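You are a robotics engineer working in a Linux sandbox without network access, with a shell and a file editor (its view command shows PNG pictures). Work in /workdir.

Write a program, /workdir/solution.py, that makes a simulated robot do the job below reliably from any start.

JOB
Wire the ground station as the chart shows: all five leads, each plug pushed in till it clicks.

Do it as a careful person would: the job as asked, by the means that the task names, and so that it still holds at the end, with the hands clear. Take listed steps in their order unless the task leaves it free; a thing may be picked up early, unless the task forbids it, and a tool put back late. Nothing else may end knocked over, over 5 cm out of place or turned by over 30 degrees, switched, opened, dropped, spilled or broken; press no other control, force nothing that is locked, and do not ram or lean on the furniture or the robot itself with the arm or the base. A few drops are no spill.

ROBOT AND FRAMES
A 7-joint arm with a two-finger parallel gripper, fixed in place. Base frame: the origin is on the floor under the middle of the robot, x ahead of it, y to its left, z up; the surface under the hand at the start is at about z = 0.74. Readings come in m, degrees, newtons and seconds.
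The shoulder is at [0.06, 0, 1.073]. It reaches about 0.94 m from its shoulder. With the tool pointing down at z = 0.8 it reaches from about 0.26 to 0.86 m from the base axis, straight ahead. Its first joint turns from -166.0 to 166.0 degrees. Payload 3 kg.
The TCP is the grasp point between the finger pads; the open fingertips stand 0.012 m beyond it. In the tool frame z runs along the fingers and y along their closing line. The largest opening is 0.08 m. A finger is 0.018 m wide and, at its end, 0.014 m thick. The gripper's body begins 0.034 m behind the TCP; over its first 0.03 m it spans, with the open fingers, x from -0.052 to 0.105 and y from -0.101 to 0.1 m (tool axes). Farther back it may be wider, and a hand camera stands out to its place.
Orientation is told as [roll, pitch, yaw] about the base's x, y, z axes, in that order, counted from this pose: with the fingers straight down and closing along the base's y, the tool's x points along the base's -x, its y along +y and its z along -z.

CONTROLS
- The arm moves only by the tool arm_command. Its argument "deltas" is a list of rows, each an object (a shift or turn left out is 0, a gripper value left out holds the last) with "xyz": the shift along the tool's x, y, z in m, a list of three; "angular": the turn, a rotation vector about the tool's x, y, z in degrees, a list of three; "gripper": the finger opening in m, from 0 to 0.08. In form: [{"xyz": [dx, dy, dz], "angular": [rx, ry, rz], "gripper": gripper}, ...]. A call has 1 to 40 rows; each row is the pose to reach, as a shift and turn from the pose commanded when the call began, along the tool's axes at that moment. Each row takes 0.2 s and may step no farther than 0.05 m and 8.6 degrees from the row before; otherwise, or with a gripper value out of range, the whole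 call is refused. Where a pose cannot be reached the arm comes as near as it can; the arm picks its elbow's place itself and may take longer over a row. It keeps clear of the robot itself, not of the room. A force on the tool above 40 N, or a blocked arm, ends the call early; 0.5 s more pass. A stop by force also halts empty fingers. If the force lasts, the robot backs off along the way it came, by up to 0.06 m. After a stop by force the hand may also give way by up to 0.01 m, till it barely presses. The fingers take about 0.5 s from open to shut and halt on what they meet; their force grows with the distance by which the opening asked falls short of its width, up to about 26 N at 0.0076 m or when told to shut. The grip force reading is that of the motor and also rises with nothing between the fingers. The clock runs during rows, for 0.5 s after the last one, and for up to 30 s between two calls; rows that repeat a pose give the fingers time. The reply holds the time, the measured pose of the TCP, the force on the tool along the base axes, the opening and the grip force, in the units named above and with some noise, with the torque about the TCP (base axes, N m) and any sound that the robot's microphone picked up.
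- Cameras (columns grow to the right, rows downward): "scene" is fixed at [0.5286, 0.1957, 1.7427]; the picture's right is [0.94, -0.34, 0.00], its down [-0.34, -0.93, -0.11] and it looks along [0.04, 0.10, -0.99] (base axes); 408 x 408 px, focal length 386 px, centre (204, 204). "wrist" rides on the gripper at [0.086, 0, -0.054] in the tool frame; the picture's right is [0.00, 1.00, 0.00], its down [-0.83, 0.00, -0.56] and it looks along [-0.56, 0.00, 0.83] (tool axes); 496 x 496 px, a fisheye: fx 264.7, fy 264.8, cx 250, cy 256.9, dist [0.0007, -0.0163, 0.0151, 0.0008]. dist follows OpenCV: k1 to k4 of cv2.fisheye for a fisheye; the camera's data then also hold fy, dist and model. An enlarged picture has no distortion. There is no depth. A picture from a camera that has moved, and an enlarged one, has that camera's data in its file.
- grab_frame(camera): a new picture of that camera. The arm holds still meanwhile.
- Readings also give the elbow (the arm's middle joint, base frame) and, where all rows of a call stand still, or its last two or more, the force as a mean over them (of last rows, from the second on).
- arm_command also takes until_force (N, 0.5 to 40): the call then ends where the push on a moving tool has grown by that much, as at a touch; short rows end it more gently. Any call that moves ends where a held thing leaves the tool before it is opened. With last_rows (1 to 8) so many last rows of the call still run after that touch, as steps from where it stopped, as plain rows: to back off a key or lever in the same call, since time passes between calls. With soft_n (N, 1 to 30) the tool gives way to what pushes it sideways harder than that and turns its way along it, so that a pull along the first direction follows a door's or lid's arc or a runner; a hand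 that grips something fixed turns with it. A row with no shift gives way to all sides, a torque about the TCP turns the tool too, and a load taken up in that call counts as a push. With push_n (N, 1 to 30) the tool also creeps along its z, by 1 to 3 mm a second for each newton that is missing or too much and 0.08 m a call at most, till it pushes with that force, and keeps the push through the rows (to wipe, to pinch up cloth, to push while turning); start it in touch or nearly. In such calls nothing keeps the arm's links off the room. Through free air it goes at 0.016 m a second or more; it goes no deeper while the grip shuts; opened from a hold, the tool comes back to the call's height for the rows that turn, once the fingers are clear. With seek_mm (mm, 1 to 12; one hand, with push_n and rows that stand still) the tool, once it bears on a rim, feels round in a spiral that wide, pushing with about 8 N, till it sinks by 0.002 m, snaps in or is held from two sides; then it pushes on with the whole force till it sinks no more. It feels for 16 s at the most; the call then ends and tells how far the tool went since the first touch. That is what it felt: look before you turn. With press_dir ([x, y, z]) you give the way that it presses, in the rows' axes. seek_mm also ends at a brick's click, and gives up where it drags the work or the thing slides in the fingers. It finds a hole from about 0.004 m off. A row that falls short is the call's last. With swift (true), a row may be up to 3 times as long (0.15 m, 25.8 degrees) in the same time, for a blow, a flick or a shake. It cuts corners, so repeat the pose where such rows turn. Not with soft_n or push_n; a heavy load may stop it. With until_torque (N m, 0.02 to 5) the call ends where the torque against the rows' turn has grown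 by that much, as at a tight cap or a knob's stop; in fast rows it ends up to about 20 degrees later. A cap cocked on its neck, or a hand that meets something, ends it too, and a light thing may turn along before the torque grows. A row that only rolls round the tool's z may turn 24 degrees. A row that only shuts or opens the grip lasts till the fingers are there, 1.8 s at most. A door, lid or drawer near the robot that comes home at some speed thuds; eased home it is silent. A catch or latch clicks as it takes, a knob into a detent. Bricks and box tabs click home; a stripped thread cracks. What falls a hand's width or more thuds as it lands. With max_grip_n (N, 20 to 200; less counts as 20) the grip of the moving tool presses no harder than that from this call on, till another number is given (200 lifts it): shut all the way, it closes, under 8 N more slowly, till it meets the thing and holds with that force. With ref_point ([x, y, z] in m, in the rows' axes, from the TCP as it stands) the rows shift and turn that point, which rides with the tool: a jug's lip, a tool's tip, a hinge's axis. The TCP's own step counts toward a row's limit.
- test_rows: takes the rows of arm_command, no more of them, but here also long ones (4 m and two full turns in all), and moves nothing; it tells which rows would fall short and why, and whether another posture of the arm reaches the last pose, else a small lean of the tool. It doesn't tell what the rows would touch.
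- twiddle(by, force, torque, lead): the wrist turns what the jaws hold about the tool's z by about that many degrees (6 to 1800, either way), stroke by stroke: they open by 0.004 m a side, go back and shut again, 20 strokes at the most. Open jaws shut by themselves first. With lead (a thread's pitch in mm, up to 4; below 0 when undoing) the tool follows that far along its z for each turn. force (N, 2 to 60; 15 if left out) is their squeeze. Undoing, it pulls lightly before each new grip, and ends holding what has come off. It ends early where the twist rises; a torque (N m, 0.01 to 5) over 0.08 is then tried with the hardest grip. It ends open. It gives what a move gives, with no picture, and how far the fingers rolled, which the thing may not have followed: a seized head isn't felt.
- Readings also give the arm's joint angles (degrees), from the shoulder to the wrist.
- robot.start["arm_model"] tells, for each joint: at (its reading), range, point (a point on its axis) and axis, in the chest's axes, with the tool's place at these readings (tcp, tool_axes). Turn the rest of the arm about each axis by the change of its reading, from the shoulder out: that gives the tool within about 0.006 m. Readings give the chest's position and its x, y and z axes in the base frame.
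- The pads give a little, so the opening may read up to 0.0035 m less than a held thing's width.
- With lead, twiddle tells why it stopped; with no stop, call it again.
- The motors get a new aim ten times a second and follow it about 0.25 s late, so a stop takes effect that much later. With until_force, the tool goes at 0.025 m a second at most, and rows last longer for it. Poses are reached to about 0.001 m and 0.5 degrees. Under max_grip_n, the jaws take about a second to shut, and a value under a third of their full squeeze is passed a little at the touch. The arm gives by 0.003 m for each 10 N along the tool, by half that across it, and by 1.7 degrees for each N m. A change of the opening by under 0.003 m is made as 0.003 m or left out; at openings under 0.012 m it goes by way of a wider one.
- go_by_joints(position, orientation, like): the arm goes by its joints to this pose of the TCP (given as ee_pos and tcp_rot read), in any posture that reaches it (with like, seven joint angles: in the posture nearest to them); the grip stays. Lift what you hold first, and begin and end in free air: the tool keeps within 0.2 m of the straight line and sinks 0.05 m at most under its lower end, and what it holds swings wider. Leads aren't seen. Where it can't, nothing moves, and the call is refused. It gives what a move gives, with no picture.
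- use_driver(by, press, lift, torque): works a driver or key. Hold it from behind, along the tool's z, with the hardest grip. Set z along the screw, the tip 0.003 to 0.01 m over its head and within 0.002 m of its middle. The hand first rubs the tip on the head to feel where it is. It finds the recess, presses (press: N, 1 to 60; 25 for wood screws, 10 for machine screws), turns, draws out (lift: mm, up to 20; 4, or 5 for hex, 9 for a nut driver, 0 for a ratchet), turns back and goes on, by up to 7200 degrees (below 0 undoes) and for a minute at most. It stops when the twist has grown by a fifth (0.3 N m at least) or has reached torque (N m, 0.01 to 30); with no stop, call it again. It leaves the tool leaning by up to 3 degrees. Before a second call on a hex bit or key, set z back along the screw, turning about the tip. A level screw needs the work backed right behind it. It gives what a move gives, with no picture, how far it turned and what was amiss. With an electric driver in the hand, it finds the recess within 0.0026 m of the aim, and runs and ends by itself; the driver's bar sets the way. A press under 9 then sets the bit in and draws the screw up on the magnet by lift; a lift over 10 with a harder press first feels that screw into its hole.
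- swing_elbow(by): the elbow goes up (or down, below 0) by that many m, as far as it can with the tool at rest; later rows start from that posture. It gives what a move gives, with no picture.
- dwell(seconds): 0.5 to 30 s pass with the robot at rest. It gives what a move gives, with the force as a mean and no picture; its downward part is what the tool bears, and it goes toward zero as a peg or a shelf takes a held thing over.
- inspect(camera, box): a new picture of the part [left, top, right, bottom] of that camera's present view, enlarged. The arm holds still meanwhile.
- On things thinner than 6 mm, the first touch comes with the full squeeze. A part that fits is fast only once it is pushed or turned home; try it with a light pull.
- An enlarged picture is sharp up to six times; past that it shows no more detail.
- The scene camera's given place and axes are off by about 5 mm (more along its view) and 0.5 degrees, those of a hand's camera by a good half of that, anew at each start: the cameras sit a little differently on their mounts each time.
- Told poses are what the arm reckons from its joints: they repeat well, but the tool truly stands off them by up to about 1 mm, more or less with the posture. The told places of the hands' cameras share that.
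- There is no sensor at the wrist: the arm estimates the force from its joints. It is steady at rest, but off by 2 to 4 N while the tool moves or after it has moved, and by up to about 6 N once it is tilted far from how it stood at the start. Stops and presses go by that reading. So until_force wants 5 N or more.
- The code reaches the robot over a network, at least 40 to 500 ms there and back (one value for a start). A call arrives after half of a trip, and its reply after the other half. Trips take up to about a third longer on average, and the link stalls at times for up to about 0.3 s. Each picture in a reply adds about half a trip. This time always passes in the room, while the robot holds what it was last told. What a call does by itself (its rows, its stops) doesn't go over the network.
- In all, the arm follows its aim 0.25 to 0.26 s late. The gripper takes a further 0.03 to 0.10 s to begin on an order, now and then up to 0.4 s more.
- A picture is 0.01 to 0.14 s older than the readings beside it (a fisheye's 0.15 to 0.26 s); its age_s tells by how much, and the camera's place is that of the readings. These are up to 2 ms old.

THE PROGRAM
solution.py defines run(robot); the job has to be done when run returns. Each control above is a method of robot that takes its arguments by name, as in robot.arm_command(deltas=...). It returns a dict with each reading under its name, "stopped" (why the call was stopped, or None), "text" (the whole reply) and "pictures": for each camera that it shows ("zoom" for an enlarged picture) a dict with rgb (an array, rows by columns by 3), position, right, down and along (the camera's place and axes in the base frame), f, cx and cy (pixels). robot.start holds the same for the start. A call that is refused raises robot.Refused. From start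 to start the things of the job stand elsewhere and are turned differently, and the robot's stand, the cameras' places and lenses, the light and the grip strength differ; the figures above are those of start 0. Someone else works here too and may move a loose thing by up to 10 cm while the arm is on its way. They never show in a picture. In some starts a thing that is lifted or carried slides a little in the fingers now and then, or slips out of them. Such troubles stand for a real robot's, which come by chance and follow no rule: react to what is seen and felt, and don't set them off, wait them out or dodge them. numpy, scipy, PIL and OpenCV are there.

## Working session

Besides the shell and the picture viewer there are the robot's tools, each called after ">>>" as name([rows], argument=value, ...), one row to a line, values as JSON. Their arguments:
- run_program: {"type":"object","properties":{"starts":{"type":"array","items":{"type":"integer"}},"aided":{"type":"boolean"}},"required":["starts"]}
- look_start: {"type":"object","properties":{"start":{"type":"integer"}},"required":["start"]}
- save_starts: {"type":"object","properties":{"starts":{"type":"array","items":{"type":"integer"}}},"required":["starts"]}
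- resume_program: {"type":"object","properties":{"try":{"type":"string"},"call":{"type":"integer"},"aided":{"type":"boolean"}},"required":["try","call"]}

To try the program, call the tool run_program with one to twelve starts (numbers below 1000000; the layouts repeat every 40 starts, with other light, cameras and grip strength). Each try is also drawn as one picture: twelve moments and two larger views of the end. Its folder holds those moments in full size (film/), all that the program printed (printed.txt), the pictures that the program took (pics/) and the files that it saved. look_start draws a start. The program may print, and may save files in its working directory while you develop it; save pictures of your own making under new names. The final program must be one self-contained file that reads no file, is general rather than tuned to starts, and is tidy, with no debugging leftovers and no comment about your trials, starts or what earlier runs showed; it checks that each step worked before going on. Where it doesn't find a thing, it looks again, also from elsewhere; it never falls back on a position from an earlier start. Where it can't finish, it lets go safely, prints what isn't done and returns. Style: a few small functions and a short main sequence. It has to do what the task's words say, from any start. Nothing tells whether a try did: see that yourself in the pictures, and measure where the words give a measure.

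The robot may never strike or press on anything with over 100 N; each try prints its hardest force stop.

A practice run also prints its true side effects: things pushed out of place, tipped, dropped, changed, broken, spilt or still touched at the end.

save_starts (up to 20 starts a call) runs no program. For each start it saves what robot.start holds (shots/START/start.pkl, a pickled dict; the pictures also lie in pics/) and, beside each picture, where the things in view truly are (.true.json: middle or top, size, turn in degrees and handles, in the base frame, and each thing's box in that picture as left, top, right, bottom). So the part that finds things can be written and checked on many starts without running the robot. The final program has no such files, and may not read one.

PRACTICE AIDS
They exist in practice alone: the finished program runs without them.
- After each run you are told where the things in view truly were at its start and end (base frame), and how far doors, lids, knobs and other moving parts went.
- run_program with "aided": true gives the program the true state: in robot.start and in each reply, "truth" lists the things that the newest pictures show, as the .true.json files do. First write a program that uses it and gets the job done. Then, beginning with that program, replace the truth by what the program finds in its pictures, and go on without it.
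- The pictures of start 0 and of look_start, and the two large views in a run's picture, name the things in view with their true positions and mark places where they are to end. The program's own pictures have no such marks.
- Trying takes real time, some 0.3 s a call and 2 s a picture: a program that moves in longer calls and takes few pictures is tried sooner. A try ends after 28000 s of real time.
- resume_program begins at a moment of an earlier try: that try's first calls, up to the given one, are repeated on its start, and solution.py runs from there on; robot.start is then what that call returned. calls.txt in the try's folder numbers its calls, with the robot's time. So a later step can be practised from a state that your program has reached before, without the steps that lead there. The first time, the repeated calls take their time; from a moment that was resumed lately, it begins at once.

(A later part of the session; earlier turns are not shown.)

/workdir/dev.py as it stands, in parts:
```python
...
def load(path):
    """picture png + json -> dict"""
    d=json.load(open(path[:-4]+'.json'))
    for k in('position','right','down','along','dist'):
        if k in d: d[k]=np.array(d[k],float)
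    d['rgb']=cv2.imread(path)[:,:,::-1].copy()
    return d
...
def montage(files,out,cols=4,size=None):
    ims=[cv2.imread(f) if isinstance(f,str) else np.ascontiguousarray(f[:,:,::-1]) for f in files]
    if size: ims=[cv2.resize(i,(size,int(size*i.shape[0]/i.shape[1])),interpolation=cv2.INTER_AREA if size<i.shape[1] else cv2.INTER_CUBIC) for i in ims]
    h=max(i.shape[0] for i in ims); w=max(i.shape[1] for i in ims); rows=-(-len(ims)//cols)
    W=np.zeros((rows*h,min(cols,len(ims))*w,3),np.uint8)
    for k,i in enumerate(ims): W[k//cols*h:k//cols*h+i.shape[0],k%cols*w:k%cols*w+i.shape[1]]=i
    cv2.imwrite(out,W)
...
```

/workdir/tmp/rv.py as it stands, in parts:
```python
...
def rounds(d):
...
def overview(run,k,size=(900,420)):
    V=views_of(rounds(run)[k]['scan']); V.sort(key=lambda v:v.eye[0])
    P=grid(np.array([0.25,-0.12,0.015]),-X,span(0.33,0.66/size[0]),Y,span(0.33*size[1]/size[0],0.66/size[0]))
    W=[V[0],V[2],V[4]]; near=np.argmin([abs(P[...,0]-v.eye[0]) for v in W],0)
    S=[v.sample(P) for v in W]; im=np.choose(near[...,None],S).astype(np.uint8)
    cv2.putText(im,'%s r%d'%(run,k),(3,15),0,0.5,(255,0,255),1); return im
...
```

```bash
cd /workdir && cat src/dbg.py src/dbg2.py src/res.py tmp/mkres.py tmp/rv.py tmp/t_o3.py; ls runs | tail -30
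```

```text
# ---- development only
import pickle, time
LOG=[]; _look=Arm.look; _send=Arm.send; _adjust=adjust; _sight=sight_sockets
def _truth(arm,T):
    out=[]
    for t in T or []:
        if 'plug' in t['name']:
            yaw=np.degrees(np.arctan2(arm.frame[1,0],arm.frame[0,0]))
            out.append(dict(colour=t['name'].split()[0],c=apply(np.linalg.inv(arm.frame),t['centre']),heading=(t['yaw']-yaw+180)%360-180,tilt=t['tilt'],size=t['size']))
    return out
class Spy:
    def __init__(s,robot): s._r=robot; s.start=robot.start; s.Refused=robot.Refused; s.n=0; s.truth=None; s.arm=None
    def __getattr__(s,name):
        def call(**kw):
            r=getattr(s._r,name)(**kw); s.n+=1
            if r.get('pictures'): s.truth=r.get('truth')
            return r
        return call
def look(arm,points):
    import sys
    v=_look(arm,points)
    LOG.append(dict(n=arm.robot.n,tag=sys._getframe(1).f_code.co_name,frame=arm.frame.copy(),mount=arm.mount.copy(),tool=arm.measured,gap=arm.gap,truth=_truth(arm,arm.robot.truth),note=dict(NOTE)))
    return v
NOTE={}
Arm.look=look
HEARD=[]
def send(arm,path,grip=None,**o):
    ok=_send(arm,path,grip,**o)
    for l in arm.reading['text'].splitlines():
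        if l.startswith('heard') and l!='heard: snap': ROUND.append('<%s@%d>'%(l[7:],arm.robot.n))
    st=arm.reading['stopped']
    if st and 'as much as was asked' not in st: print('   !! call',arm.robot.n,st[:150],arm.reading['wrist_force'])
    elif 'out of reach' in arm.reading['text']: print('   !! reach',arm.robot.n,[l for l in arm.reading['text'].splitlines() if 'out of reach' in l][0][44:])
    elif ok and np.linalg.norm(arm.measured[:3,3]-path[-1][:3,3])>0.009: print('   !! short',arm.robot.n,arm.measured[:3,3]-path[-1][:3,3])
    return ok
Arm.send=send
def adjust(arm,s):
    e=_adjust(arm,s); NOTE['cal']=(len(s),e); SIGHT[:]=[(p,t,{k:v for k,v in pic.items() if k!='rgb'},px) for p,t,pic,px in s]; return e
SIGHT=[]
def dump():
    pickle.dump(LOG,open('log.pkl','wb')); pickle.dump(SIGHT,open('sight.pkl','wb'))
np.set_printoptions(suppress=True,precision=4,legacy='1.25')

# ---- development only
ROUND=[]; SCENES=[]
def report(**k): ROUND.append(' '.join('%s %.2f'%(a[:3],b) if abs(b)<1.2 else '%s %.1f'%(a[:3],b) for a,b in k.items()))
def _wrap(name,after):
    f=globals()[name]
    def g(*a,**k):
        r=f(*a,**k); after(r,*a); return r
    globals()[name]=g
def _scene(r,views,bare):
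    NOTE['round']=NOTE.get('round',-1)+1; SCENES.append(dict(points=r.points.astype(np.float32),colours=r.colours,plugs=[(p.colour,tuple(p.kind),p.pose,p.score) for p in r.plugs],outs=list(r.outs.values()),n=LOG[-1]['n']))
_wrap('make_out',_scene)
def _choose(r,arm,scene,tried):
    g,s=r
    if g is None: print('   nothing to take; plugs',[(p.colour,(p.pose[:3,3]*1e3).round(),round(p.score,2)) for p in scene.plugs]); return
    p=g.plug; d=apply(np.linalg.inv(p.pose),g.tool[:3,3])*1e3; e=(g.entry-g.tool)[:3,3]*1e3
    SCENES[-1]['grasp']=(g.tool,g.entry,g.opening)
    ROUND.append('%d %s (%d,%d,%.0f) h%d s%.2f c%.1f%s'%(SOCKETS.index(s),p.colour[:3],*p.pose[:3,3]*1e3,yaw_of(p.pose),p.score,g.cost,' CABLE' if g.by_cable else '')+(' p%d'%round(pitch_of(p.pose)) if abs(pitch_of(p.pose))>3 else '')+' a%d'%round(d[1])+(' m%d'%round(heading_of(g.tool)-yaw_of(p.pose)) if abs(heading_of(g.tool)-yaw_of(p.pose))>1 else '')+(' l%d'%round(lean_of(g.tool)) if lean_of(g.tool)>1 else '')+(' z%.0f'%(g.tool[2,3]*1e3) if g.tool[2,3]>0.015 else '')+(' e(%d,%d,%d)'%tuple(e) if e.any() else ''))
_wrap('choose',_choose)
_wrap('take',lambda r,arm,g: ROUND.append('| dz %.1f F%.0f gap %.1f%s |'%((arm.measured-g.tool)[2,3]*1e3,arm.reading['wrist_force'][2],(arm.gap-(CABLE if g.by_cable else g.plug.kind.width))*1e3,'' if r else ' MISS')))
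_wrap('parking',lambda r,arm,sc,p,t,n,d: ROUND.append('park (%d,%d)'%tuple(apply(r@np.linalg.inv(t),p.pose[:3,3])[:2]*1e3)))
def _done(r,arm,*a):
    LINES.append(('r%d n%d '%(NOTE['round'],SCENES[-1]['n'])+' '.join(ROUND)+(' OK' if r else ' --'),r and not any(x[0]=='<' for x in ROUND) and sum(x.startswith('dep') for x in ROUND)<=1 and sum(x.startswith('pus') for x in ROUND)==1)); ROUND.clear()
    if VERBOSE or not LINES[-1][1]: print(LINES[-1][0])
LINES=[]
_wrap('plug_in',_done); _wrap('push_again',lambda r,arm,s,anew:(ROUND.insert(0,('AGAIN' if anew else 'PRESS')+' %d out %.1f'%(SOCKETS.index(s),SCENES[-1]['outs'][SOCKETS.index(s)]*1e3)),_done(r,arm)))
_run=run
def run(robot):
    robot=Spy(robot); t0=time.time()
    try: _run(robot)
    finally:
        dump(); pickle.dump(SCENES,open('scenes.pkl','wb')); open('lines.txt','w').write('\n'.join(l for l,_ in LINES))
        print('rounds',len(LINES),'cal %d %.2f'%(NOTE['cal'][0],NOTE['cal'][1]*1e3),'outs',np.round(np.array(SCENES[-1]['outs'])*1e3,1).tolist() if SCENES else '','real',round(time.time()-t0))

_check=held_alone
def held_alone(arm,plug):
    NOTE['plug']=(plug.colour,tuple(plug.kind),plug.pose); r=_check(arm,plug); LOG[-1]['tag']='check_hold'; return r


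def find_station(arm):
    arm.calibrate(np.array([[0.7072951611495191, 0.7069182024843557, 0.00045826931345144956, 0.4228272755184735], [-0.7069180541055196, 0.7072953096099873, -0.00045802115468226404, 0.5880418448982939], [-0.0006479152273101943, -2.704910490389104e-09, 0.9999997901029073, 0.7396702568042841], [0.0, 0.0, 0.0, 1.0]]),np.array([[0.9999942535842973, -0.0033296150095053784, 0.0006375439375521267, -0.0006314030454905449], [0.003329515784586387, 0.9999944448797283, 0.0001566343636264905, -0.0024713923391006956], [-0.0006380619280470103, -0.00015451075093687663, 0.9999997845016785, 0.001217718082266829], [0.0, 0.0, 0.0, 1.0]]),np.array([[1.0, 0.0, 0.0, -0.0006379290262863484], [0.0, 1.0, 0.0, -0.0012379870658805199], [0.0, 0.0, 1.0, 0.0006055940288761367], [0.0, 0.0, 0.0, 1.0]])); NOTE['cal']=(0,0)
    arm.move(at_height(arm.command,0.15)); return True
ROUNDS=4
_run0=_run
def _run(robot):
    robot.start=dict(robot.dwell(seconds=0.5),pictures=robot.grab_frame(camera='wrist')['pictures']); _run0(robot)
_home=still_home
def still_home(scene,clicked,renewed,heard):
    if NOTE['round']==0:
        clicked=list(SOCKETS); heard+=['snap']*len(clicked)
    return _home(scene,clicked,renewed,heard)
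# usage: mkres.py RUN NROUNDS -> src/res.py, a harness that goes on from a resumed moment
from rv import *
d=rundir(sys.argv[1]); L=runlog(d); S=[Sighting(*s) for s in pickle.load(open(d+'/sight.pkl','rb'))]
class A:
    frame=L[-1]['frame']
    def calibrate(s,f,m,t): s.frame,s.mount,s.tip=f,m,t
a=A(); adjust(a,S)
open('src/res.py','w').write('''

def find_station(arm):
    arm.calibrate(np.array(%r),np.array(%r),np.array(%r)); NOTE['cal']=(0,0)
    arm.move(at_height(arm.command,0.15)); return True
ROUNDS=%d
_run0=_run
def _run(robot):
    robot.start=dict(robot.dwell(seconds=0.5),pictures=robot.grab_frame(camera='wrist')['pictures']); _run0(robot)
_home=still_home
def still_home(scene,clicked,renewed,heard):
    if NOTE['round']==0:
        clicked=[s for s in SOCKETS if scene.outs[s]<np.inf]; heard+=['snap']*len(clicked)
    return _home(scene,clicked,renewed,heard)
'''%(a.frame.tolist(),a.mount.tolist(),a.tip.tolist(),int(sys.argv[2])))
from dev import *
import sys,time
g=lib('a_head','b_arm','c_station','d_survey','e_leads','f_plan'); globals().update({k:v for k,v in g.items() if k not in('project',)})
def rundir(r): return r if '/' in str(r) else sorted(glob.glob('runs/%s'%r if '_' in str(r) else 'runs/%03d_*'%int(r)))[0]
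def views_of(ls): return [LeadView(View(load(l['file']),l['frame'],l['mount'])) for l in ls]
def rounds(d):
    L=runlog(rundir(d)); out=[]; prev=None
    for l in L:
        if l['tag']=='scan':
            if prev!='scan' or len(out[-1]['scan'])==6: out.append(dict(scan=[],other=[]))
            out[-1]['scan'].append(l)
        elif out: out[-1]['other'].append(l)
        prev=l['tag']
    return out
def outline(v,p,colour=(255,0,255),im=None,n=2):
    im=v.picture['rgb'].copy() if im is None else im
    cs,_=cv2.findContours(silhouette(v,plug_parts(p.kind)[:n],p.pose),cv2.RETR_EXTERNAL,cv2.CHAIN_APPROX_NONE); cv2.drawContours(im,cs,-1,colour,1); return im
def crop(v,im,c,half,size=300):
    u=v.project(np.array(c)); r=half*v.picture['f']/np.linalg.norm(c-v.eye)
    M=np.array([[size/2/r,0,size/2-u[0]*size/2/r],[0,size/2/r,size/2-u[1]*size/2/r]])
    return cv2.warpAffine(im,M,(size,size),flags=cv2.INTER_CUBIC)

def show(run,ks,out='tmp/m.png',half=0.07,cols=6,size=300,at=None):
    d=rundir(run); R=rounds(d); S=pickle.load(open(d+'/scenes.pkl','rb')); ims=[]
    for k in ks:
        sc=S[k]; V=views_of(R[k]['scan'])
        c=np.array(at) if at is not None else sc['grasp'][0][:3,3]*(1,1,0.4)
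        W=sorted(V,key=lambda v:abs(v.eye[0]-c[0]))[:2]
        quads=[]
        if 'grasp' in sc:
            tool,entry,op=sc['grasp']
            quads=[(apply(t,[(x*9*MM,s*(op/2+y),12*MM) for x,y in((-1,0),(1,0),(1,14*MM),(-1,14*MM))]),col) for t,col in((entry,(0,160,0)),(tool,(0,255,255))) for s in(-1,1)]
        for v in W:
            im=crop(v,v.picture['rgb'],c,half,size); u=v.project(c); r=half*v.picture['f']/np.linalg.norm(c-v.eye)
            for q,col in quads: cv2.polylines(im,[np.int32((v.project(q)-u)*size/2/r+size/2)],True,col,1)
            cv2.putText(im,'r%d'%k,(3,15),0,0.5,(255,0,255),1); ims.append(im)
        im=np.full((size,size,3),60,np.uint8); px=lambda p:np.int32((np.asarray(p)[...,:2]-c[:2])*(-1,1)*size/2/half+size/2)
        PAL=dict(yellow=(255,255,0),red=(255,0,0),white=(255,255,255),blue=(0,80,255),black=(0,255,0))
        for i in np.argsort(sc['points'][:,2]):
            p=sc['points'][i]; cv2.circle(im,tuple(px(p).tolist()),2,(np.array(PAL[sc['colours'][i]])*(0.35+0.65*min(p[2]/0.036,1))).tolist(),-1)
        for q,col in quads: cv2.polylines(im,[px(q)],True,col,1)
        for colr,kd,P,s in sc['plugs']:
            w,l=kd[1]/2,kd[3]/2; cv2.polylines(im,[px(apply(P,[(-w,-l,0),(w,-l,0),(w,l,0),(0,l+kd[4],0),(-w,l,0)]))],True,(255,0,255),1)
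        ims.append(im)
    montage(ims,out,cols)
def overview(run,k,size=(900,420)):
    V=views_of(rounds(run)[k]['scan']); V.sort(key=lambda v:v.eye[0])
    P=grid(np.array([0.25,-0.12,0.015]),-X,span(0.33,0.66/size[0]),Y,span(0.33*size[1]/size[0],0.66/size[0]))
    W=[V[0],V[2],V[4]]; near=np.argmin([abs(P[...,0]-v.eye[0]) for v in W],0)
    S=[v.sample(P) for v in W]; im=np.choose(near[...,None],S).astype(np.uint8)
    cv2.putText(im,'%s r%d'%(run,k),(3,15),0,0.5,(255,0,255),1); return im
if __name__=='__main__':
    if sys.argv[1]=='o': montage([overview(sys.argv[2],int(k)) for k in sys.argv[3:]],'tmp/m.png',2)
    else: show(sys.argv[1],[int(k) for k in sys.argv[2:]])
from rv import *
import sys
montage([overview(sys.argv[1],int(k),(660,300)) for k in sys.argv[2:]],'tmp/m.png',3)
033_start76
033_start78
034_start64
035_start68
036_start101
036_start104
036_start107
036_start111
036_start112
036_start80
036_start85
036_start89
036_start93
036_start99
037_start107
038_start111
039_start111
040_start93
041_start102
041_start103
041_start114
041_start119
041_start120
041_start133
041_start139
041_start147
041_start151
041_start90
041_start95
041_start98
```

```bash
cd /workdir && head -26 runs/041_start139/lines.txt | cut -c1-260; ./py tmp/t_o3.py 041_start139 10 11 12 14 15 16 17 18 30
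```

```text
r0 n38 9 bla (471,-71,4) h18 s1.21 c0.2 a-3 | dz -0.1 F1 gap -1.2 | own 0.94 oth 0.02 sag 0.00 dep -5.6 pus 3.6 OK
r1 n72 7 bla (402,-34,4) h5 s1.23 c1.8 a-3 l10 | dz 0.2 F1 gap -1.4 | own 0.95 oth 0.04 sag 1.10 dep -5.5 pus 1.3 OK
r2 n104 4 blu (300,-75,6) h-25 s0.96 c0.2 a-3 | dz -0.2 F1 gap -0.8 | own 0.96 oth 0.01 sag 0.30 pus 0.11 OK
r3 n134 8 blu (342,-92,5) h-40 s1.07 c3.3 a-3 e(-15,-1,13) | dz 3.1 F8 gap -0.8 | bac 26.5 own 0.98 oth 0.00 sag 0.00 pus -0.11 OK
r4 n166 0 yel (19,-117,4) h-5 s1.25 c0.2 a-3 | dz 0.0 F0 gap -1.4 | own 0.76 oth 0.00 sag 0.00 dep -9.0 pus 2.7 OK
r5 n200 2 yel (63,-113,4) h-29 s1.20 c5.2 a-3 z17 e(-13,8,8) | dz -0.0 F2 gap -1.4 | own 0.91 oth 0.01 sag 0.00 dep -8.7 pus 2.9 OK
r6 n233 5 red (123,-41,5) h0 s1.26 c4.2 p4 a-6 m10 l6 e(12,-9,13) | dz 1.1 F5 gap -1.4 | own 0.88 oth 0.00 sag 0.00 dep -7.5 pus -1.5 OK
r7 n265 1 red (82,-41,5) h28 s1.11 c6.8 CABLE p5 a-59 m4 | dz -0.4 F4 gap -1.6 | park (120,-99) --
r8 n288 1 red (112,-101,6) h45 s1.28 c1.3 a-7 | dz 0.4 F1 gap -1.4 | own 0.78 oth 0.00 sag 0.00 dep -7.2 pus 3.1 OK
r9 n322 6 whi (237,-22,5) h35 s1.00 c7.8 CABLE p4 a-59 m-16 | dz -0.1 F2 gap -1.4 | park (280,-69) --
r10 n345 6 whi (294,-60,6) h10 s1.12 c0.2 a-3 | dz -0.0 F1 gap -0.7 | own 0.88 oth 0.00 sag 0.00 pus 0.50 OK
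r11 n376 3 whi (200,-48,5) h22 s1.00 c9.8 CABLE p4 a-67 m-8 e(28,7,8) | dz 0.4 F1 gap -1.4 | park (210,-69) --
r12 n399 <pop, pop@388> 3 whi (208,-61,5) h29 s1.17 c0.9 a0 m-10 | dz -0.4 F2 gap -1.0 | own 0.73 oth 0.00 sag 0.02 pus 0.95 OK
r13 n432 8 blu (366,-69,9) h-40 s0.89 c2.9 p-12 a-1 m10 l6 fla 13.0 gap -0.10 f 2.9 | dz -0.5 F2 gap -0.6 | own 0.98 oth 0.00 sag 0.00 pus -3.1 OK
r14 n470 4 blu (131,-51,6) h50 s0.98 c9.8 CABLE a-70 e(15,1,8) | dz -0.2 F0 gap -1.4 | park (200,-89) --
r15 n494 AGAIN 6 out 2.7 <pop@483> <pop@489> --
r16 n516 4 blu (191,-99,7) h39 s1.01 c3.3 p4 a-3 m-10 e(13,7,15) | dz -0.1 F1 gap -0.8 | own 0.98 oth 0.00 sag 0.00 pus -4.7 OK
r17 n547 AGAIN 6 out 0.8 <pop@554> sag 0.01 pus -10.9 sag 0.00 pus -10.1 sag 0.00 pus -11.5 sag 0.00 pus 3.6 --
r18 n608 6 whi (279,-80,15) h17 s0.79 c5.3 p24 a-3 m-10 e(3,-25,4) fla 12.4 gap -1.4 f 3.0 | dz -0.4 F1 gap -8.6 MISS | --
r19 n633 6 whi (280,-79,14) h4 s0.79 c2.5 p22 a-3 fla 13.3 gap -1.4 f 0.70 | dz 1.0 F1 gap -8.1 MISS | --
r20 n657 5 red (449,-66,4) h-50 s1.10 c4.4 a-3 m20 l10 | dz -0.2 F0 gap -1.2 | own 0.84 oth 0.00 <pop@664> sag 4.1 dep -5.0 pus 3.3 OK
r21 n688 <thud@677> 9 bla (128,-77,7) h16 s1.05 c2.4 p-15 a-4 e(-7,-14,15) fla 12.2 gap -0.40 f 8.1 | dz 1.2 F1 gap -1.2 | own 0.82 oth 0.06 sag 0.00 dep -7.9 sag 0.00 dep -8.6 sag 0.00 dep -11.6 sag 0.00 dep -7.6 pus 0.28 OK
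r22 n753 1 red (180,-166,5) h135 s1.17 c10.7 CABLE p3 a-39 m-24 e(-14,6,8) | dz 2.8 F9 gap -1.1 | park (170,-139) --
r23 n776 1 red (155,-159,5) h119 s1.28 c0.2 a-3 | dz 3.0 F4 gap -1.4 | own 0.70 oth 0.00 sag 0.00 dep -6.3 pus 3.1 OK
r24 n809 6 whi (232,-87,9) h25 s0.86 c2.1 a-7 | dz -0.5 F2 gap -8.6 MISS | --
r25 n831 6 whi (232,-87,11) h22 s0.85 c3.2 p6 a0 e(5,-12,4) | dz 0.3 F2 gap -8.6 MISS | --
```

View /workdir/tmp/m.png

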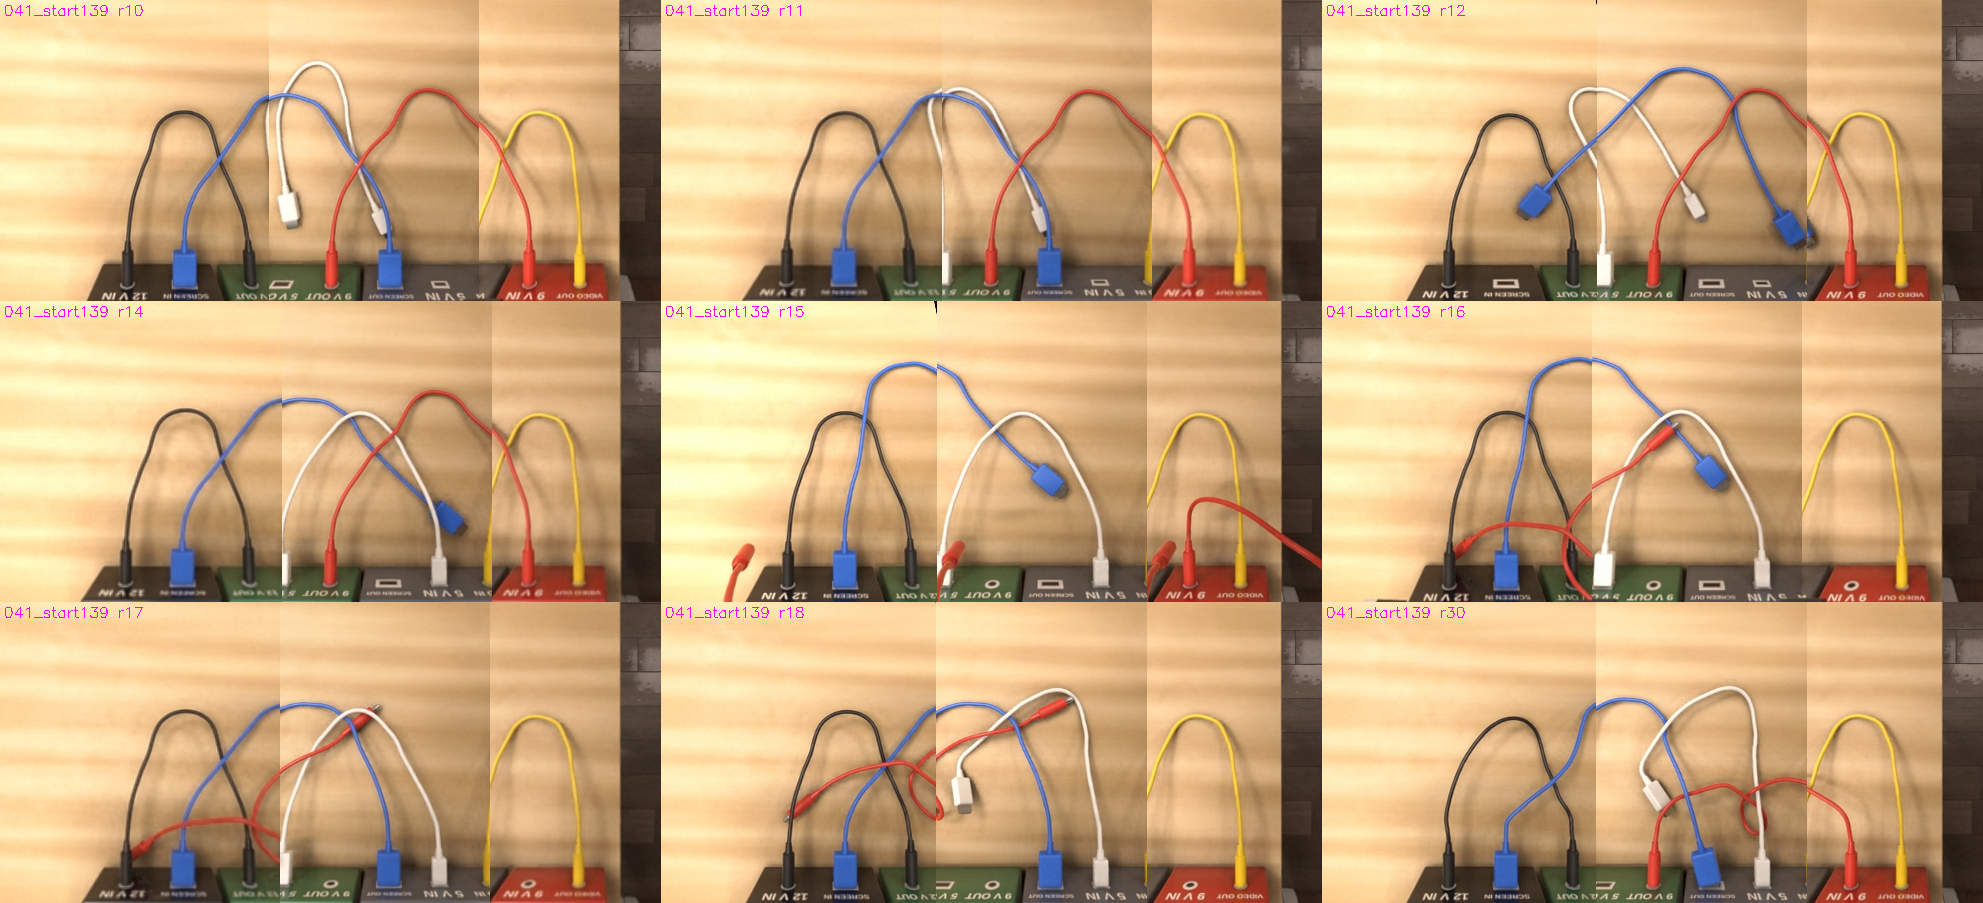

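```bash
cd /workdir && ./py tmp/rv.py 041_start139 18 19 24 30 43 57; sed -n '27,60p' runs/041_start139/lines.txt | cut -c1-130 | awk 'NR%4==0'; grep -n "MISS" runs/025_start64/lines.txt | head -5 | cut -c1-200; head -22 runs/025_start64/lines.txt | tail -12 | cut -c1-220
```

```text
r29 n915 6 whi (226,-70,10) h35 s0.79 c8.1 CABLE a-53 m-68 z26 | dz 0.2 F3 gap -1.1 | park (270,-79) lif 1.00 --
r33 n1009 6 whi (249,-77,12) h31 s0.92 c1.2 p6 a-7 fla 12.3 gap -1.6 f 1.8 | dz -0.4 F2 gap -8.6 MISS | --
r37 n1100 6 whi (238,-61,12) h40 s0.86 c5.0 p5 a-3 m-20 e(8,-24,4) fla 12.1 gap -1.4 f 1.9 | dz -0.4 F1 gap -8.4 MISS | <pop@1114>
r41 n1210 3 whi (143,-36,6) h30 s0.97 c8.4 CABLE p7 a-46 e(-4,-15,8) | dz 0.6 F1 gap -1.4 | park (150,-109) --
r45 n1311 6 whi (263,-92,12) h21 s0.91 c6.8 CABLE p10 a-44 m-76 | dz -0.0 F1 gap -1.6 | park (319,-79) --
r49 n1401 6 whi (318,-75,10) h32 s0.96 c2.5 a-3 e(-13,-8,16) | dz 8.3 F2 gap 6.3 MISS | --
r53 n1561 8 blu (407,-87,6) h17 s0.97 c0.2 a-3 | dz 0.2 F-0 gap -0.8 | own 0.92 oth 0.01 sag 0.00 pus 0.86 OK
r57 n1673 6 whi (298,-105,9) h24 s0.90 c0.7 a-3 | dz 0.1 F2 gap -8.6 MISS | --
8:r7 n293 6 whi (191,-37,13) h21 s0.82 c3.6 p24 a1 m-20 z18 | dz 0.0 F2 gap 0.8 MISS | --
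10:r9 n338 6 whi (222,-60,15) h8 s0.78 c2.9 p27 a2 z20 | dz -0.8 F1 gap 0.8 MISS | --
11:r10 n360 6 whi (221,-59,12) h8 s0.83 c1.8 p23 a1 z17 | dz 0.1 F2 gap 0.8 MISS | --
13:r12 n405 6 whi (250,-103,14) h-25 s0.78 c6.1 p14 a-1 m10 z19 e(6,25,0) | dz 0.2 F1 gap 0.6 MISS | --
15:r14 n449 6 whi (238,-81,15) h-9 s0.80 c2.3 p26 a2 z19 | dz -0.5 F2 gap 0.8 MISS | --
r10 n360 6 whi (221,-59,12) h8 s0.83 c1.8 p23 a1 z17 | dz 0.1 F2 gap 0.8 MISS | --
r11 n382 6 whi (222,-59,14) h6 s0.78 c7.9 CABLE p20 a-35 m-32 e(-14,7,8) | dz -0.1 F4 gap -1.8 | park (250,-139) --
r12 n405 6 whi (250,-103,14) h-25 s0.78 c6.1 p14 a-1 m10 z19 e(6,25,0) | dz 0.2 F1 gap 0.6 MISS | --
r13 n426 6 whi (253,-105,13) h-22 s0.80 c7.9 CABLE p22 a-34 m-32 e(-9,12,8) | dz 0.3 F2 gap -1.8 | park (239,-79) --
r14 n449 6 whi (238,-81,15) h-9 s0.80 c2.3 p26 a2 z19 | dz -0.5 F2 gap 0.8 MISS | --
r15 n470 6 whi (238,-80,14) h-8 s0.83 c6.0 CABLE p24 a-33 m-36 | dz 0.0 F3 gap -1.6 | park (190,-79) --
r16 n491 6 whi (191,-79,14) h-1 s0.87 c0.9 p26 a2 z18 | dz 0.6 F2 gap 0.8 MISS | --
r17 n511 6 whi (192,-79,12) h-3 s0.84 c2.4 p20 a-3 z16 | dz 0.5 F2 gap 0.8 MISS | --
r18 n531 6 whi (193,-78,12) h-3 s0.84 c6.0 CABLE p19 a-34 m-32 | dz -0.1 F2 gap -1.4 | park (180,-89) --
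r19 n554 6 whi (189,-86,11) h-8 s0.87 c1.8 p17 a-4 | dz 0.8 F3 gap 1.0 MISS | --
r20 n576 6 whi (190,-86,12) h-8 s0.89 c6.0 CABLE p22 a-34 m-28 | dz -0.3 F2 gap -1.6 | park (229,-99) --
r21 n597 <pop@586> 1 red (62,-46,6) h21 s1.23 c2.2 p5 a-6 m-10 l6 | dz -0.3 F3 gap -1.4 | own 0.84 oth 0.00 dep -10.9 dep -8.4 dep -11.2 dep -10.9 dep -11.1 dep -7.0 pus -1.3 OK
```

View /workdir/tmp/m.png

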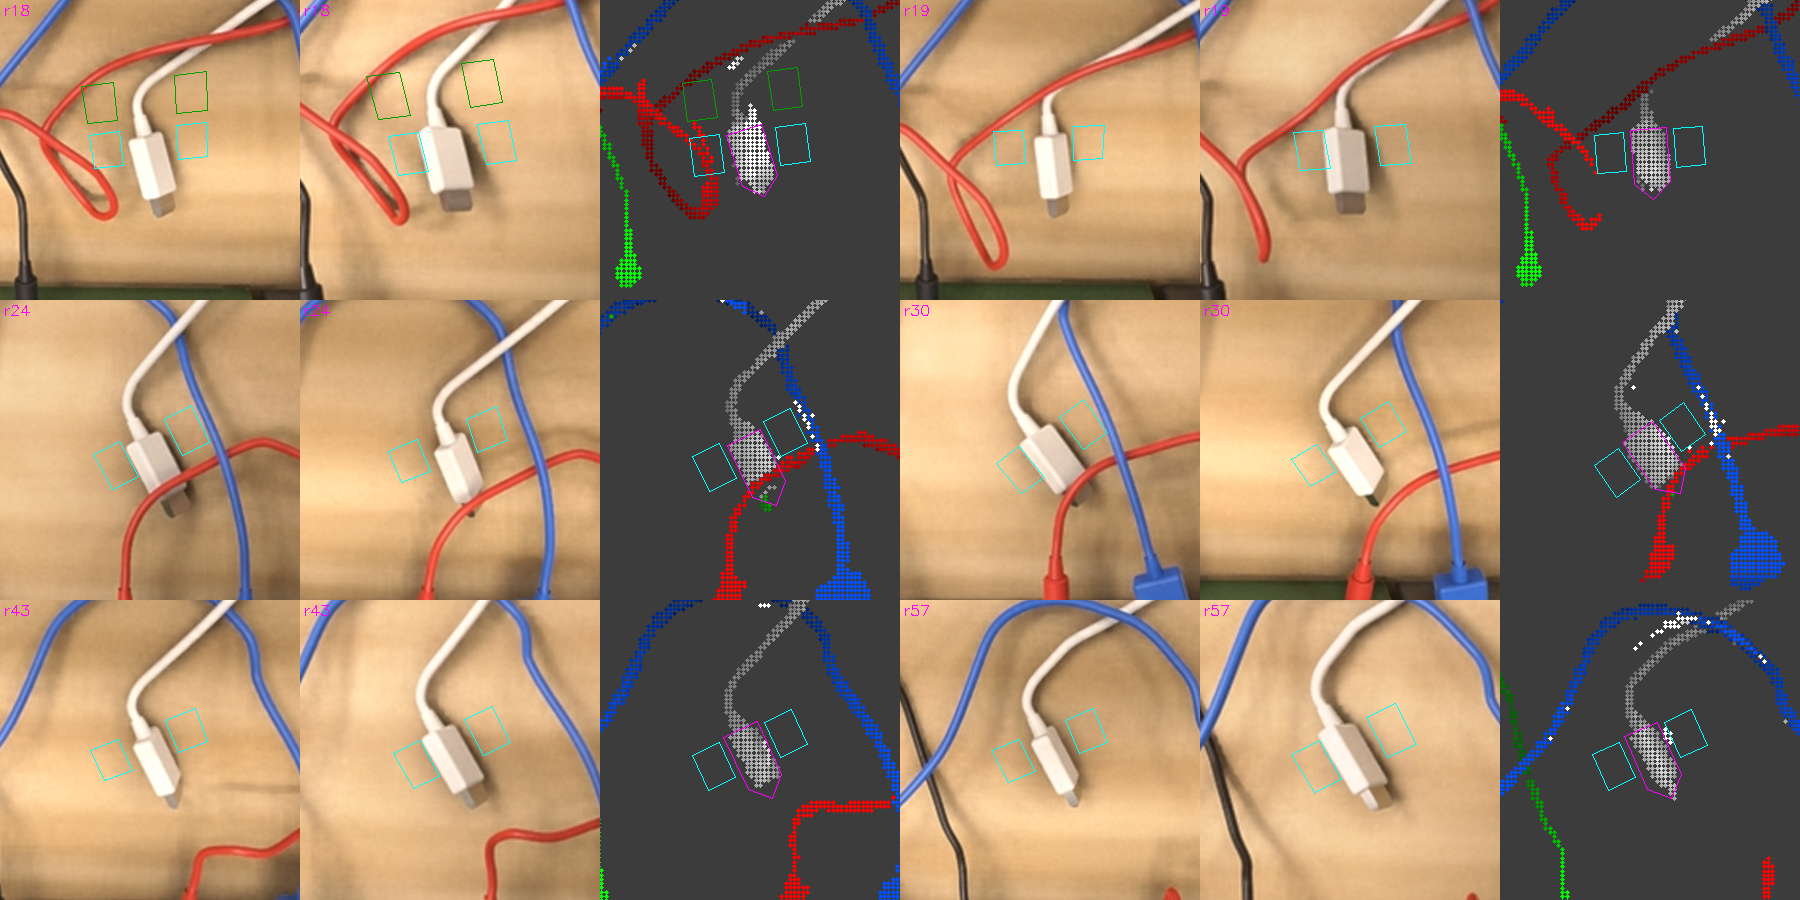

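```bash
cd /workdir && cat > tmp/t_k1.py <<'E'
from rv import *
R=rounds('041_start139')
ims=[]
for l in R[17]['other']:
    im=load(l['file'])['rgb']; im=cv2.resize(im,(400,400)); cv2.putText(im,'%d %s gap %.1f'%(l['n'],l['tag'],l['gap']*1e3),(3,15),0,0.5,(255,0,255),1); ims.append(im)
montage(ims,'tmp/m.png',4)
E
./py tmp/t_k1.py; sed -n '548,598p' runs/041_start139/calls.txt | cut -c1-200
```

```text
548 826.7 s arm_command
549 827.8 s arm_command
550 829.6 s arm_command
551 830.5 s arm_command
552 831.4 s arm_command
553 832.4 s arm_command
554 833.7 s arm_command
555 835.0 s arm_command
556 835.1 s inspect
557 836.7 s arm_command
558 837.8 s arm_command
559 838.8 s arm_command
560 839.9 s arm_command
561 841.1 s arm_command
562 843.3 s arm_command
563 844.2 s arm_command
564 845.0 s arm_command
565 846.3 s arm_command
566 846.5 s inspect
567 848.0 s arm_command
568 849.1 s arm_command
569 850.2 s arm_command
570 851.2 s arm_command
571 852.1 s arm_command
572 854.5 s arm_command
573 855.3 s arm_command
574 856.2 s arm_command
575 857.4 s arm_command
576 857.6 s inspect
577 859.2 s arm_command
578 860.3 s arm_command
579 861.4 s arm_command
580 862.6 s arm_command
581 863.4 s arm_command
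582 864.7 s arm_command
583 865.6 s arm_command
584 866.6 s arm_command
585 867.9 s arm_command
586 868.0 s inspect
587 869.6 s arm_command
588 870.4 s arm_command
589 874.7 s arm_command
590 875.6 s arm_command
591 876.8 s arm_command
592 881.5 s arm_command
593 882.6 s arm_command
594 885.9 s arm_command
595 887.9 s arm_command
596 889.6 s arm_command
597 891.7 s arm_command
598 891.8 s inspect
```

View /workdir/tmp/m.png

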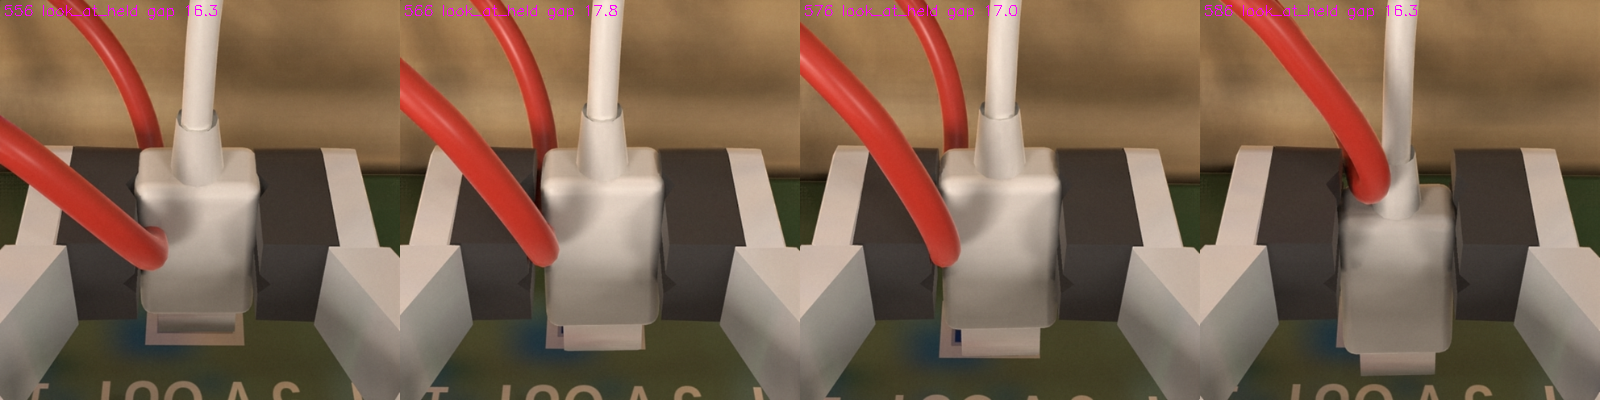

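```bash
cd /workdir && cat > tmp/t_k2.py <<'E'
import glob,re,collections
for d in sorted(glob.glob('runs/03[0-6]_*')+glob.glob('runs/041_*')):
    try: L=open(d+'/lines.txt').read().splitlines()
    except: continue
    if len(L)<10: continue
    s=''
    for i,l in enumerate(L[:30]):
        c='C' if 'CABLE' in l else 'A' if 'AGAIN' in l else 'P' if 'PRESS' in l else 'o' if l.endswith('OK') else 'x'
        if c=='C' and ' e(' in l: c='E'
        if c=='o' and ' e(' in l: c='e'
        m=re.match(r'r\d+ n\d+ <([^>]*)>',l)
        if m and 'pop' in m.group(1) : s+='!'*m.group(1).count('pop')
        rest=l[m.end():] if m else l
        s+=c+'*'*(rest.count('pop')-(c=='A' and 'sag' in l))
    print(d[5:],len(L),s)
E
python3 tmp/t_k2.py
```

```text
033_start64 27 oooeoxe!!!oeexeexoePPPPPPPPPPP
033_start65 15 oooooeoooCePPPP
033_start66 14 oCooeoooeAACoe
033_start67 22 oeooooAoeACoCECC*CoCoPP
033_start68 12 oooeoeoeoE!oo
033_start69 18 oxCoxooeoeeeePPPPP
033_start71 26 oooCoooeCxoCCx*oeE!xCCoxCoPP
033_start72 32 oooCeoe*xxooeeExEx**xxCxooEoPPPPP
033_start74 12 ooxoexoeoooe
033_start75 10 oooooeoeoe
033_start76 14 oCeoeoeooCoxxo
033_start78 14 oooxooxoeoCoCo
036_start101 16 oooCoooxxeoCoExe
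036_start104 11 oooeoxeoeeo
036_start107 23 oeooooeeECeCECxCECC!!exoe
036_start111 31 oooCooexCooe*EECCxECCoCCCCCCCCe
036_start112 11 oooeoCooeee
036_start80 18 oooeoxooex*CCeCoEeP
036_start85 16 oooooCCxooeexEeP
036_start89 12 oooeoeoxoCoe
036_start93 12 oooooeoeeoAP
036_start99 16 oooeooeCoCCCoCxo
041_start102 11 oooooooeCoe
041_start103 13 oooxooe*eoeoCe
041_start114 11 oooeoxooooe
041_start119 16 ooooooxeoCoxePPP
041_start120 13 oooeoeoxoeePP
041_start133 17 oooooxCeoexoxoPPP
041_start139 60 oooeoeeCoCoE!!ooEA**eAxxo*eEoxxxExC
041_start147 18 ooooooeeCeCEECCExo
041_start151 20 oooCoooeCoCxeCxCCCCo
041_start90 10 oooeooooeo
041_start95 12 oCeooooeeCoo
041_start98 11 ooooooeCoee
```

```bash
cd /workdir && cat > tmp/t_k3.py <<'E'
from rv import *
ims=[]
for run,ks in (('041_start147',(0,4,7)),('041_start151',(0,4,10)),('041_start139',(0,4,7))):
    ims+=[overview(run,k,(660,300)) for k in ks]
montage(ims,'tmp/m.png',3)
E
./py tmp/t_k3.py; cut -c1-100 runs/041_start147/lines.txt; echo; cut -c1-100 runs/041_start151/lines.txt
```

```text
r0 n38 0 yel (16,-130,6) h19 s1.29 c0.2 p4 a-3 | dz -0.1 F-0 gap -1.4 | own 0.75 oth 0.00 sag 0.00 d
r1 n69 2 yel (70,-68,5) h-29 s1.13 c5.3 a0 m10 z17 | dz 0.3 F-0 gap -1.2 | own 0.74 oth 0.01 sag 0.0
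r2 n103 9 bla (449,-72,5) h-22 s1.12 c0.2 a-3 | dz -0.2 F-1 gap -1.1 | own 0.92 oth 0.00 sag 0.00 de
r3 n136 7 bla (397,-39,5) h-9 s1.23 c0.8 p3 a-3 l6 | dz 0.4 F-1 gap -1.2 | own 0.96 oth 0.02 sag 0.0
r4 n170 1 red (136,-77,7) h-29 s1.17 c0.2 p-4 a-3 | dz 0.9 F-1 gap -1.1 | own 0.88 oth 0.00 sag 0.00
r5 n203 5 red (151,-104,5) h-55 s1.27 c0.2 a-3 | dz -0.6 F0 gap -0.9 | own 0.91 oth 0.00 sag 0.00 de
r6 n237 3 whi (214,-62,5) h-2 s1.13 c2.2 a-3 e(-10,11,11) | dz 0.5 F0 gap -0.7 | own 0.85 oth 0.00 s
r7 n268 6 whi (258,-63,5) h-29 s1.05 c4.3 a-7 m10 e(12,-27,12) | dz 0.8 F1 gap -0.7 | own 0.86 oth 0
r8 n301 4 blu (299,-73,6) h18 s0.82 c6.0 CABLE a-40 m4 | dz -0.1 F0 gap -1.1 | park (299,-119) --
r9 n324 4 blu (277,-108,6) h35 s1.02 c2.7 a-3 e(13,9,13) | dz -0.2 F-1 gap -0.7 | bac 20.9 own 0.93 
r10 n356 8 blu (304,-37,8) h35 s0.76 c8.0 CABLE p-6 a-90 m-24 z20 | dz -0.0 F1 gap -0.6 | park (310,
r11 n379 8 blu (307,-38,8) h34 s0.75 c8.8 CABLE p-9 a-51 m-4 z20 e(13,-22,0) | dz 0.2 F0 gap 0.2 | p
r12 n402 8 blu (312,-25,9) h20 s0.85 c8.6 CABLE p-7 a-41 z20 e(10,-28,13) | dz -0.0 F-1 gap -0.8 | p
r13 n425 8 blu (313,-31,9) h22 s0.73 c7.6 CABLE p-10 a-71 z20 | dz 0.1 F-0 gap -0.6 | park (380,-59)
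r14 n448 8 blu (315,-36,9) h29 s0.72 c6.8 CABLE p-12 a-62 z23 | dz -0.2 F-1 gap -0.5 | park (380,-69
r15 n469 8 blu (309,-41,10) h37 s0.82 c11.6 CABLE p-12 a-113 m-72 e(-15,-2,8) | dz -0.5 F-0 gap -1.0
r16 n490 8 blu (327,-87,8) h39 s0.94 c8.0 a0 e(-12,-10,16) | dz 10.2 F0 gap 5.6 MISS | --
r17 n512 8 blu (345,-75,7) h25 s0.91 c1.9 p-4 a-3 | dz 0.3 F-0 gap -0.7 | bac 27.8 own 0.77 oth 0.01

r0 n38 8 blu (345,-103,5) h3 s1.10 c0.2 a-3 | dz 0.2 F-1 gap -0.8 | own 0.91 oth 0.01 sag 0.00 pus -
r1 n68 4 blu (297,-100,6) h28 s1.01 c0.2 a-3 | dz -0.1 F-1 gap -0.8 | own 0.94 oth 0.02 sag 0.00 pus
r2 n99 9 bla (457,-51,3) h13 s0.97 c0.8 a-3 l6 | dz -0.0 F-1 gap -1.3 | own 0.96 oth 0.03 sag 0.00 d
r3 n131 7 bla (393,-40,5) h12 s0.93 c6.8 CABLE a-60 m4 | dz 0.3 F0 gap -1.8 | park (420,-100) --
r4 n151 7 bla (378,-113,4) h55 s1.12 c0.3 p4 a-2 | dz 0.4 F0 gap -1.3 | bac 21.3 own 0.96 oth 0.01 s
r5 n184 6 whi (175,-131,5) h-15 s1.18 c0.2 a-3 | dz -0.1 F-0 gap -1.2 | own 0.88 oth 0.00 sag 0.02 p
r6 n217 3 whi (133,-102,5) h37 s1.17 c5.6 a-3 z17 | dz 0.1 F-0 gap -1.5 | own 0.84 oth 0.03 sag 0.00
r7 n247 0 yel (90,-168,4) h70 s1.25 c5.4 a-3 m-10 z17 e(12,-7,0) | dz 1.0 F0 gap -1.4 | own 0.88 oth
r8 n281 2 yel (0,-49,5) h65 s1.15 c7.8 CABLE p4 a-59 m-32 | dz 0.1 F-1 gap -1.8 | park (20,-99) --
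r9 n305 2 yel (92,-70,5) h-17 s1.26 c0.2 a-3 | dz 0.6 F-0 gap -1.4 | own 0.76 oth 0.00 sag 0.00 dep 
r10 n339 5 red (191,-50,6) h-22 s0.81 c8.7 CABLE a-99 m-16 | dz -0.0 F-0 gap -1.8 | park (180,-69) -
r11 n362 5 red (192,-74,7) h-30 s1.01 c5.4 p-5 a-7 m10 e(-10,-28,15) | dz 10.5 F0 gap 9.9 MISS | --
r12 n382 5 red (209,-68,6) h-32 s1.05 c3.2 p-4 a0 m10 e(14,6,14) | dz 0.4 F0 gap -1.3 | own 0.94 oth
r13 n416 1 red (208,-23,12) h-47 s0.77 c7.8 CABLE p-14 a-62 m-24 z32 | dz 0.2 F-1 gap -1.5 | park (2
r15 n453 1 red (212,-93,2) h0 s0.00 c20.9 a-3 e(0,-30,13) | dz 0.4 F1 gap -11.0 MISS | --
r16 n472 1 red (217,-55,12) h-129 s0.65 c9.4 CABLE p-24 a-64 m60 z35 | dz -0.4 F0 gap -1.5 | park (2
r17 n496 1 red (217,-31,11) h-93 s0.78 c8.8 CABLE p-18 a-90 m52 z32 | dz -0.9 F-1 gap -1.8 | park (3
r18 n521 1 red (199,-71,14) h45 s0.71 c6.4 CABLE p-16 a-52 m-28 z38 | dz 0.7 F0 gap -1.5 | park (230
r20 n555 1 red (218,-172,-3) h-82 s0.61 c6.9 CABLE p-26 a-40 m-24 | dz 3.1 F7 gap -1.8 | park (220,-
r21 n580 1 red (216,-129,6) h28 s1.19 c0.7 p-4 a-1 | dz 2.4 F6 gap -1.6 | own 0.89 oth 0.00 sag 0.00
```

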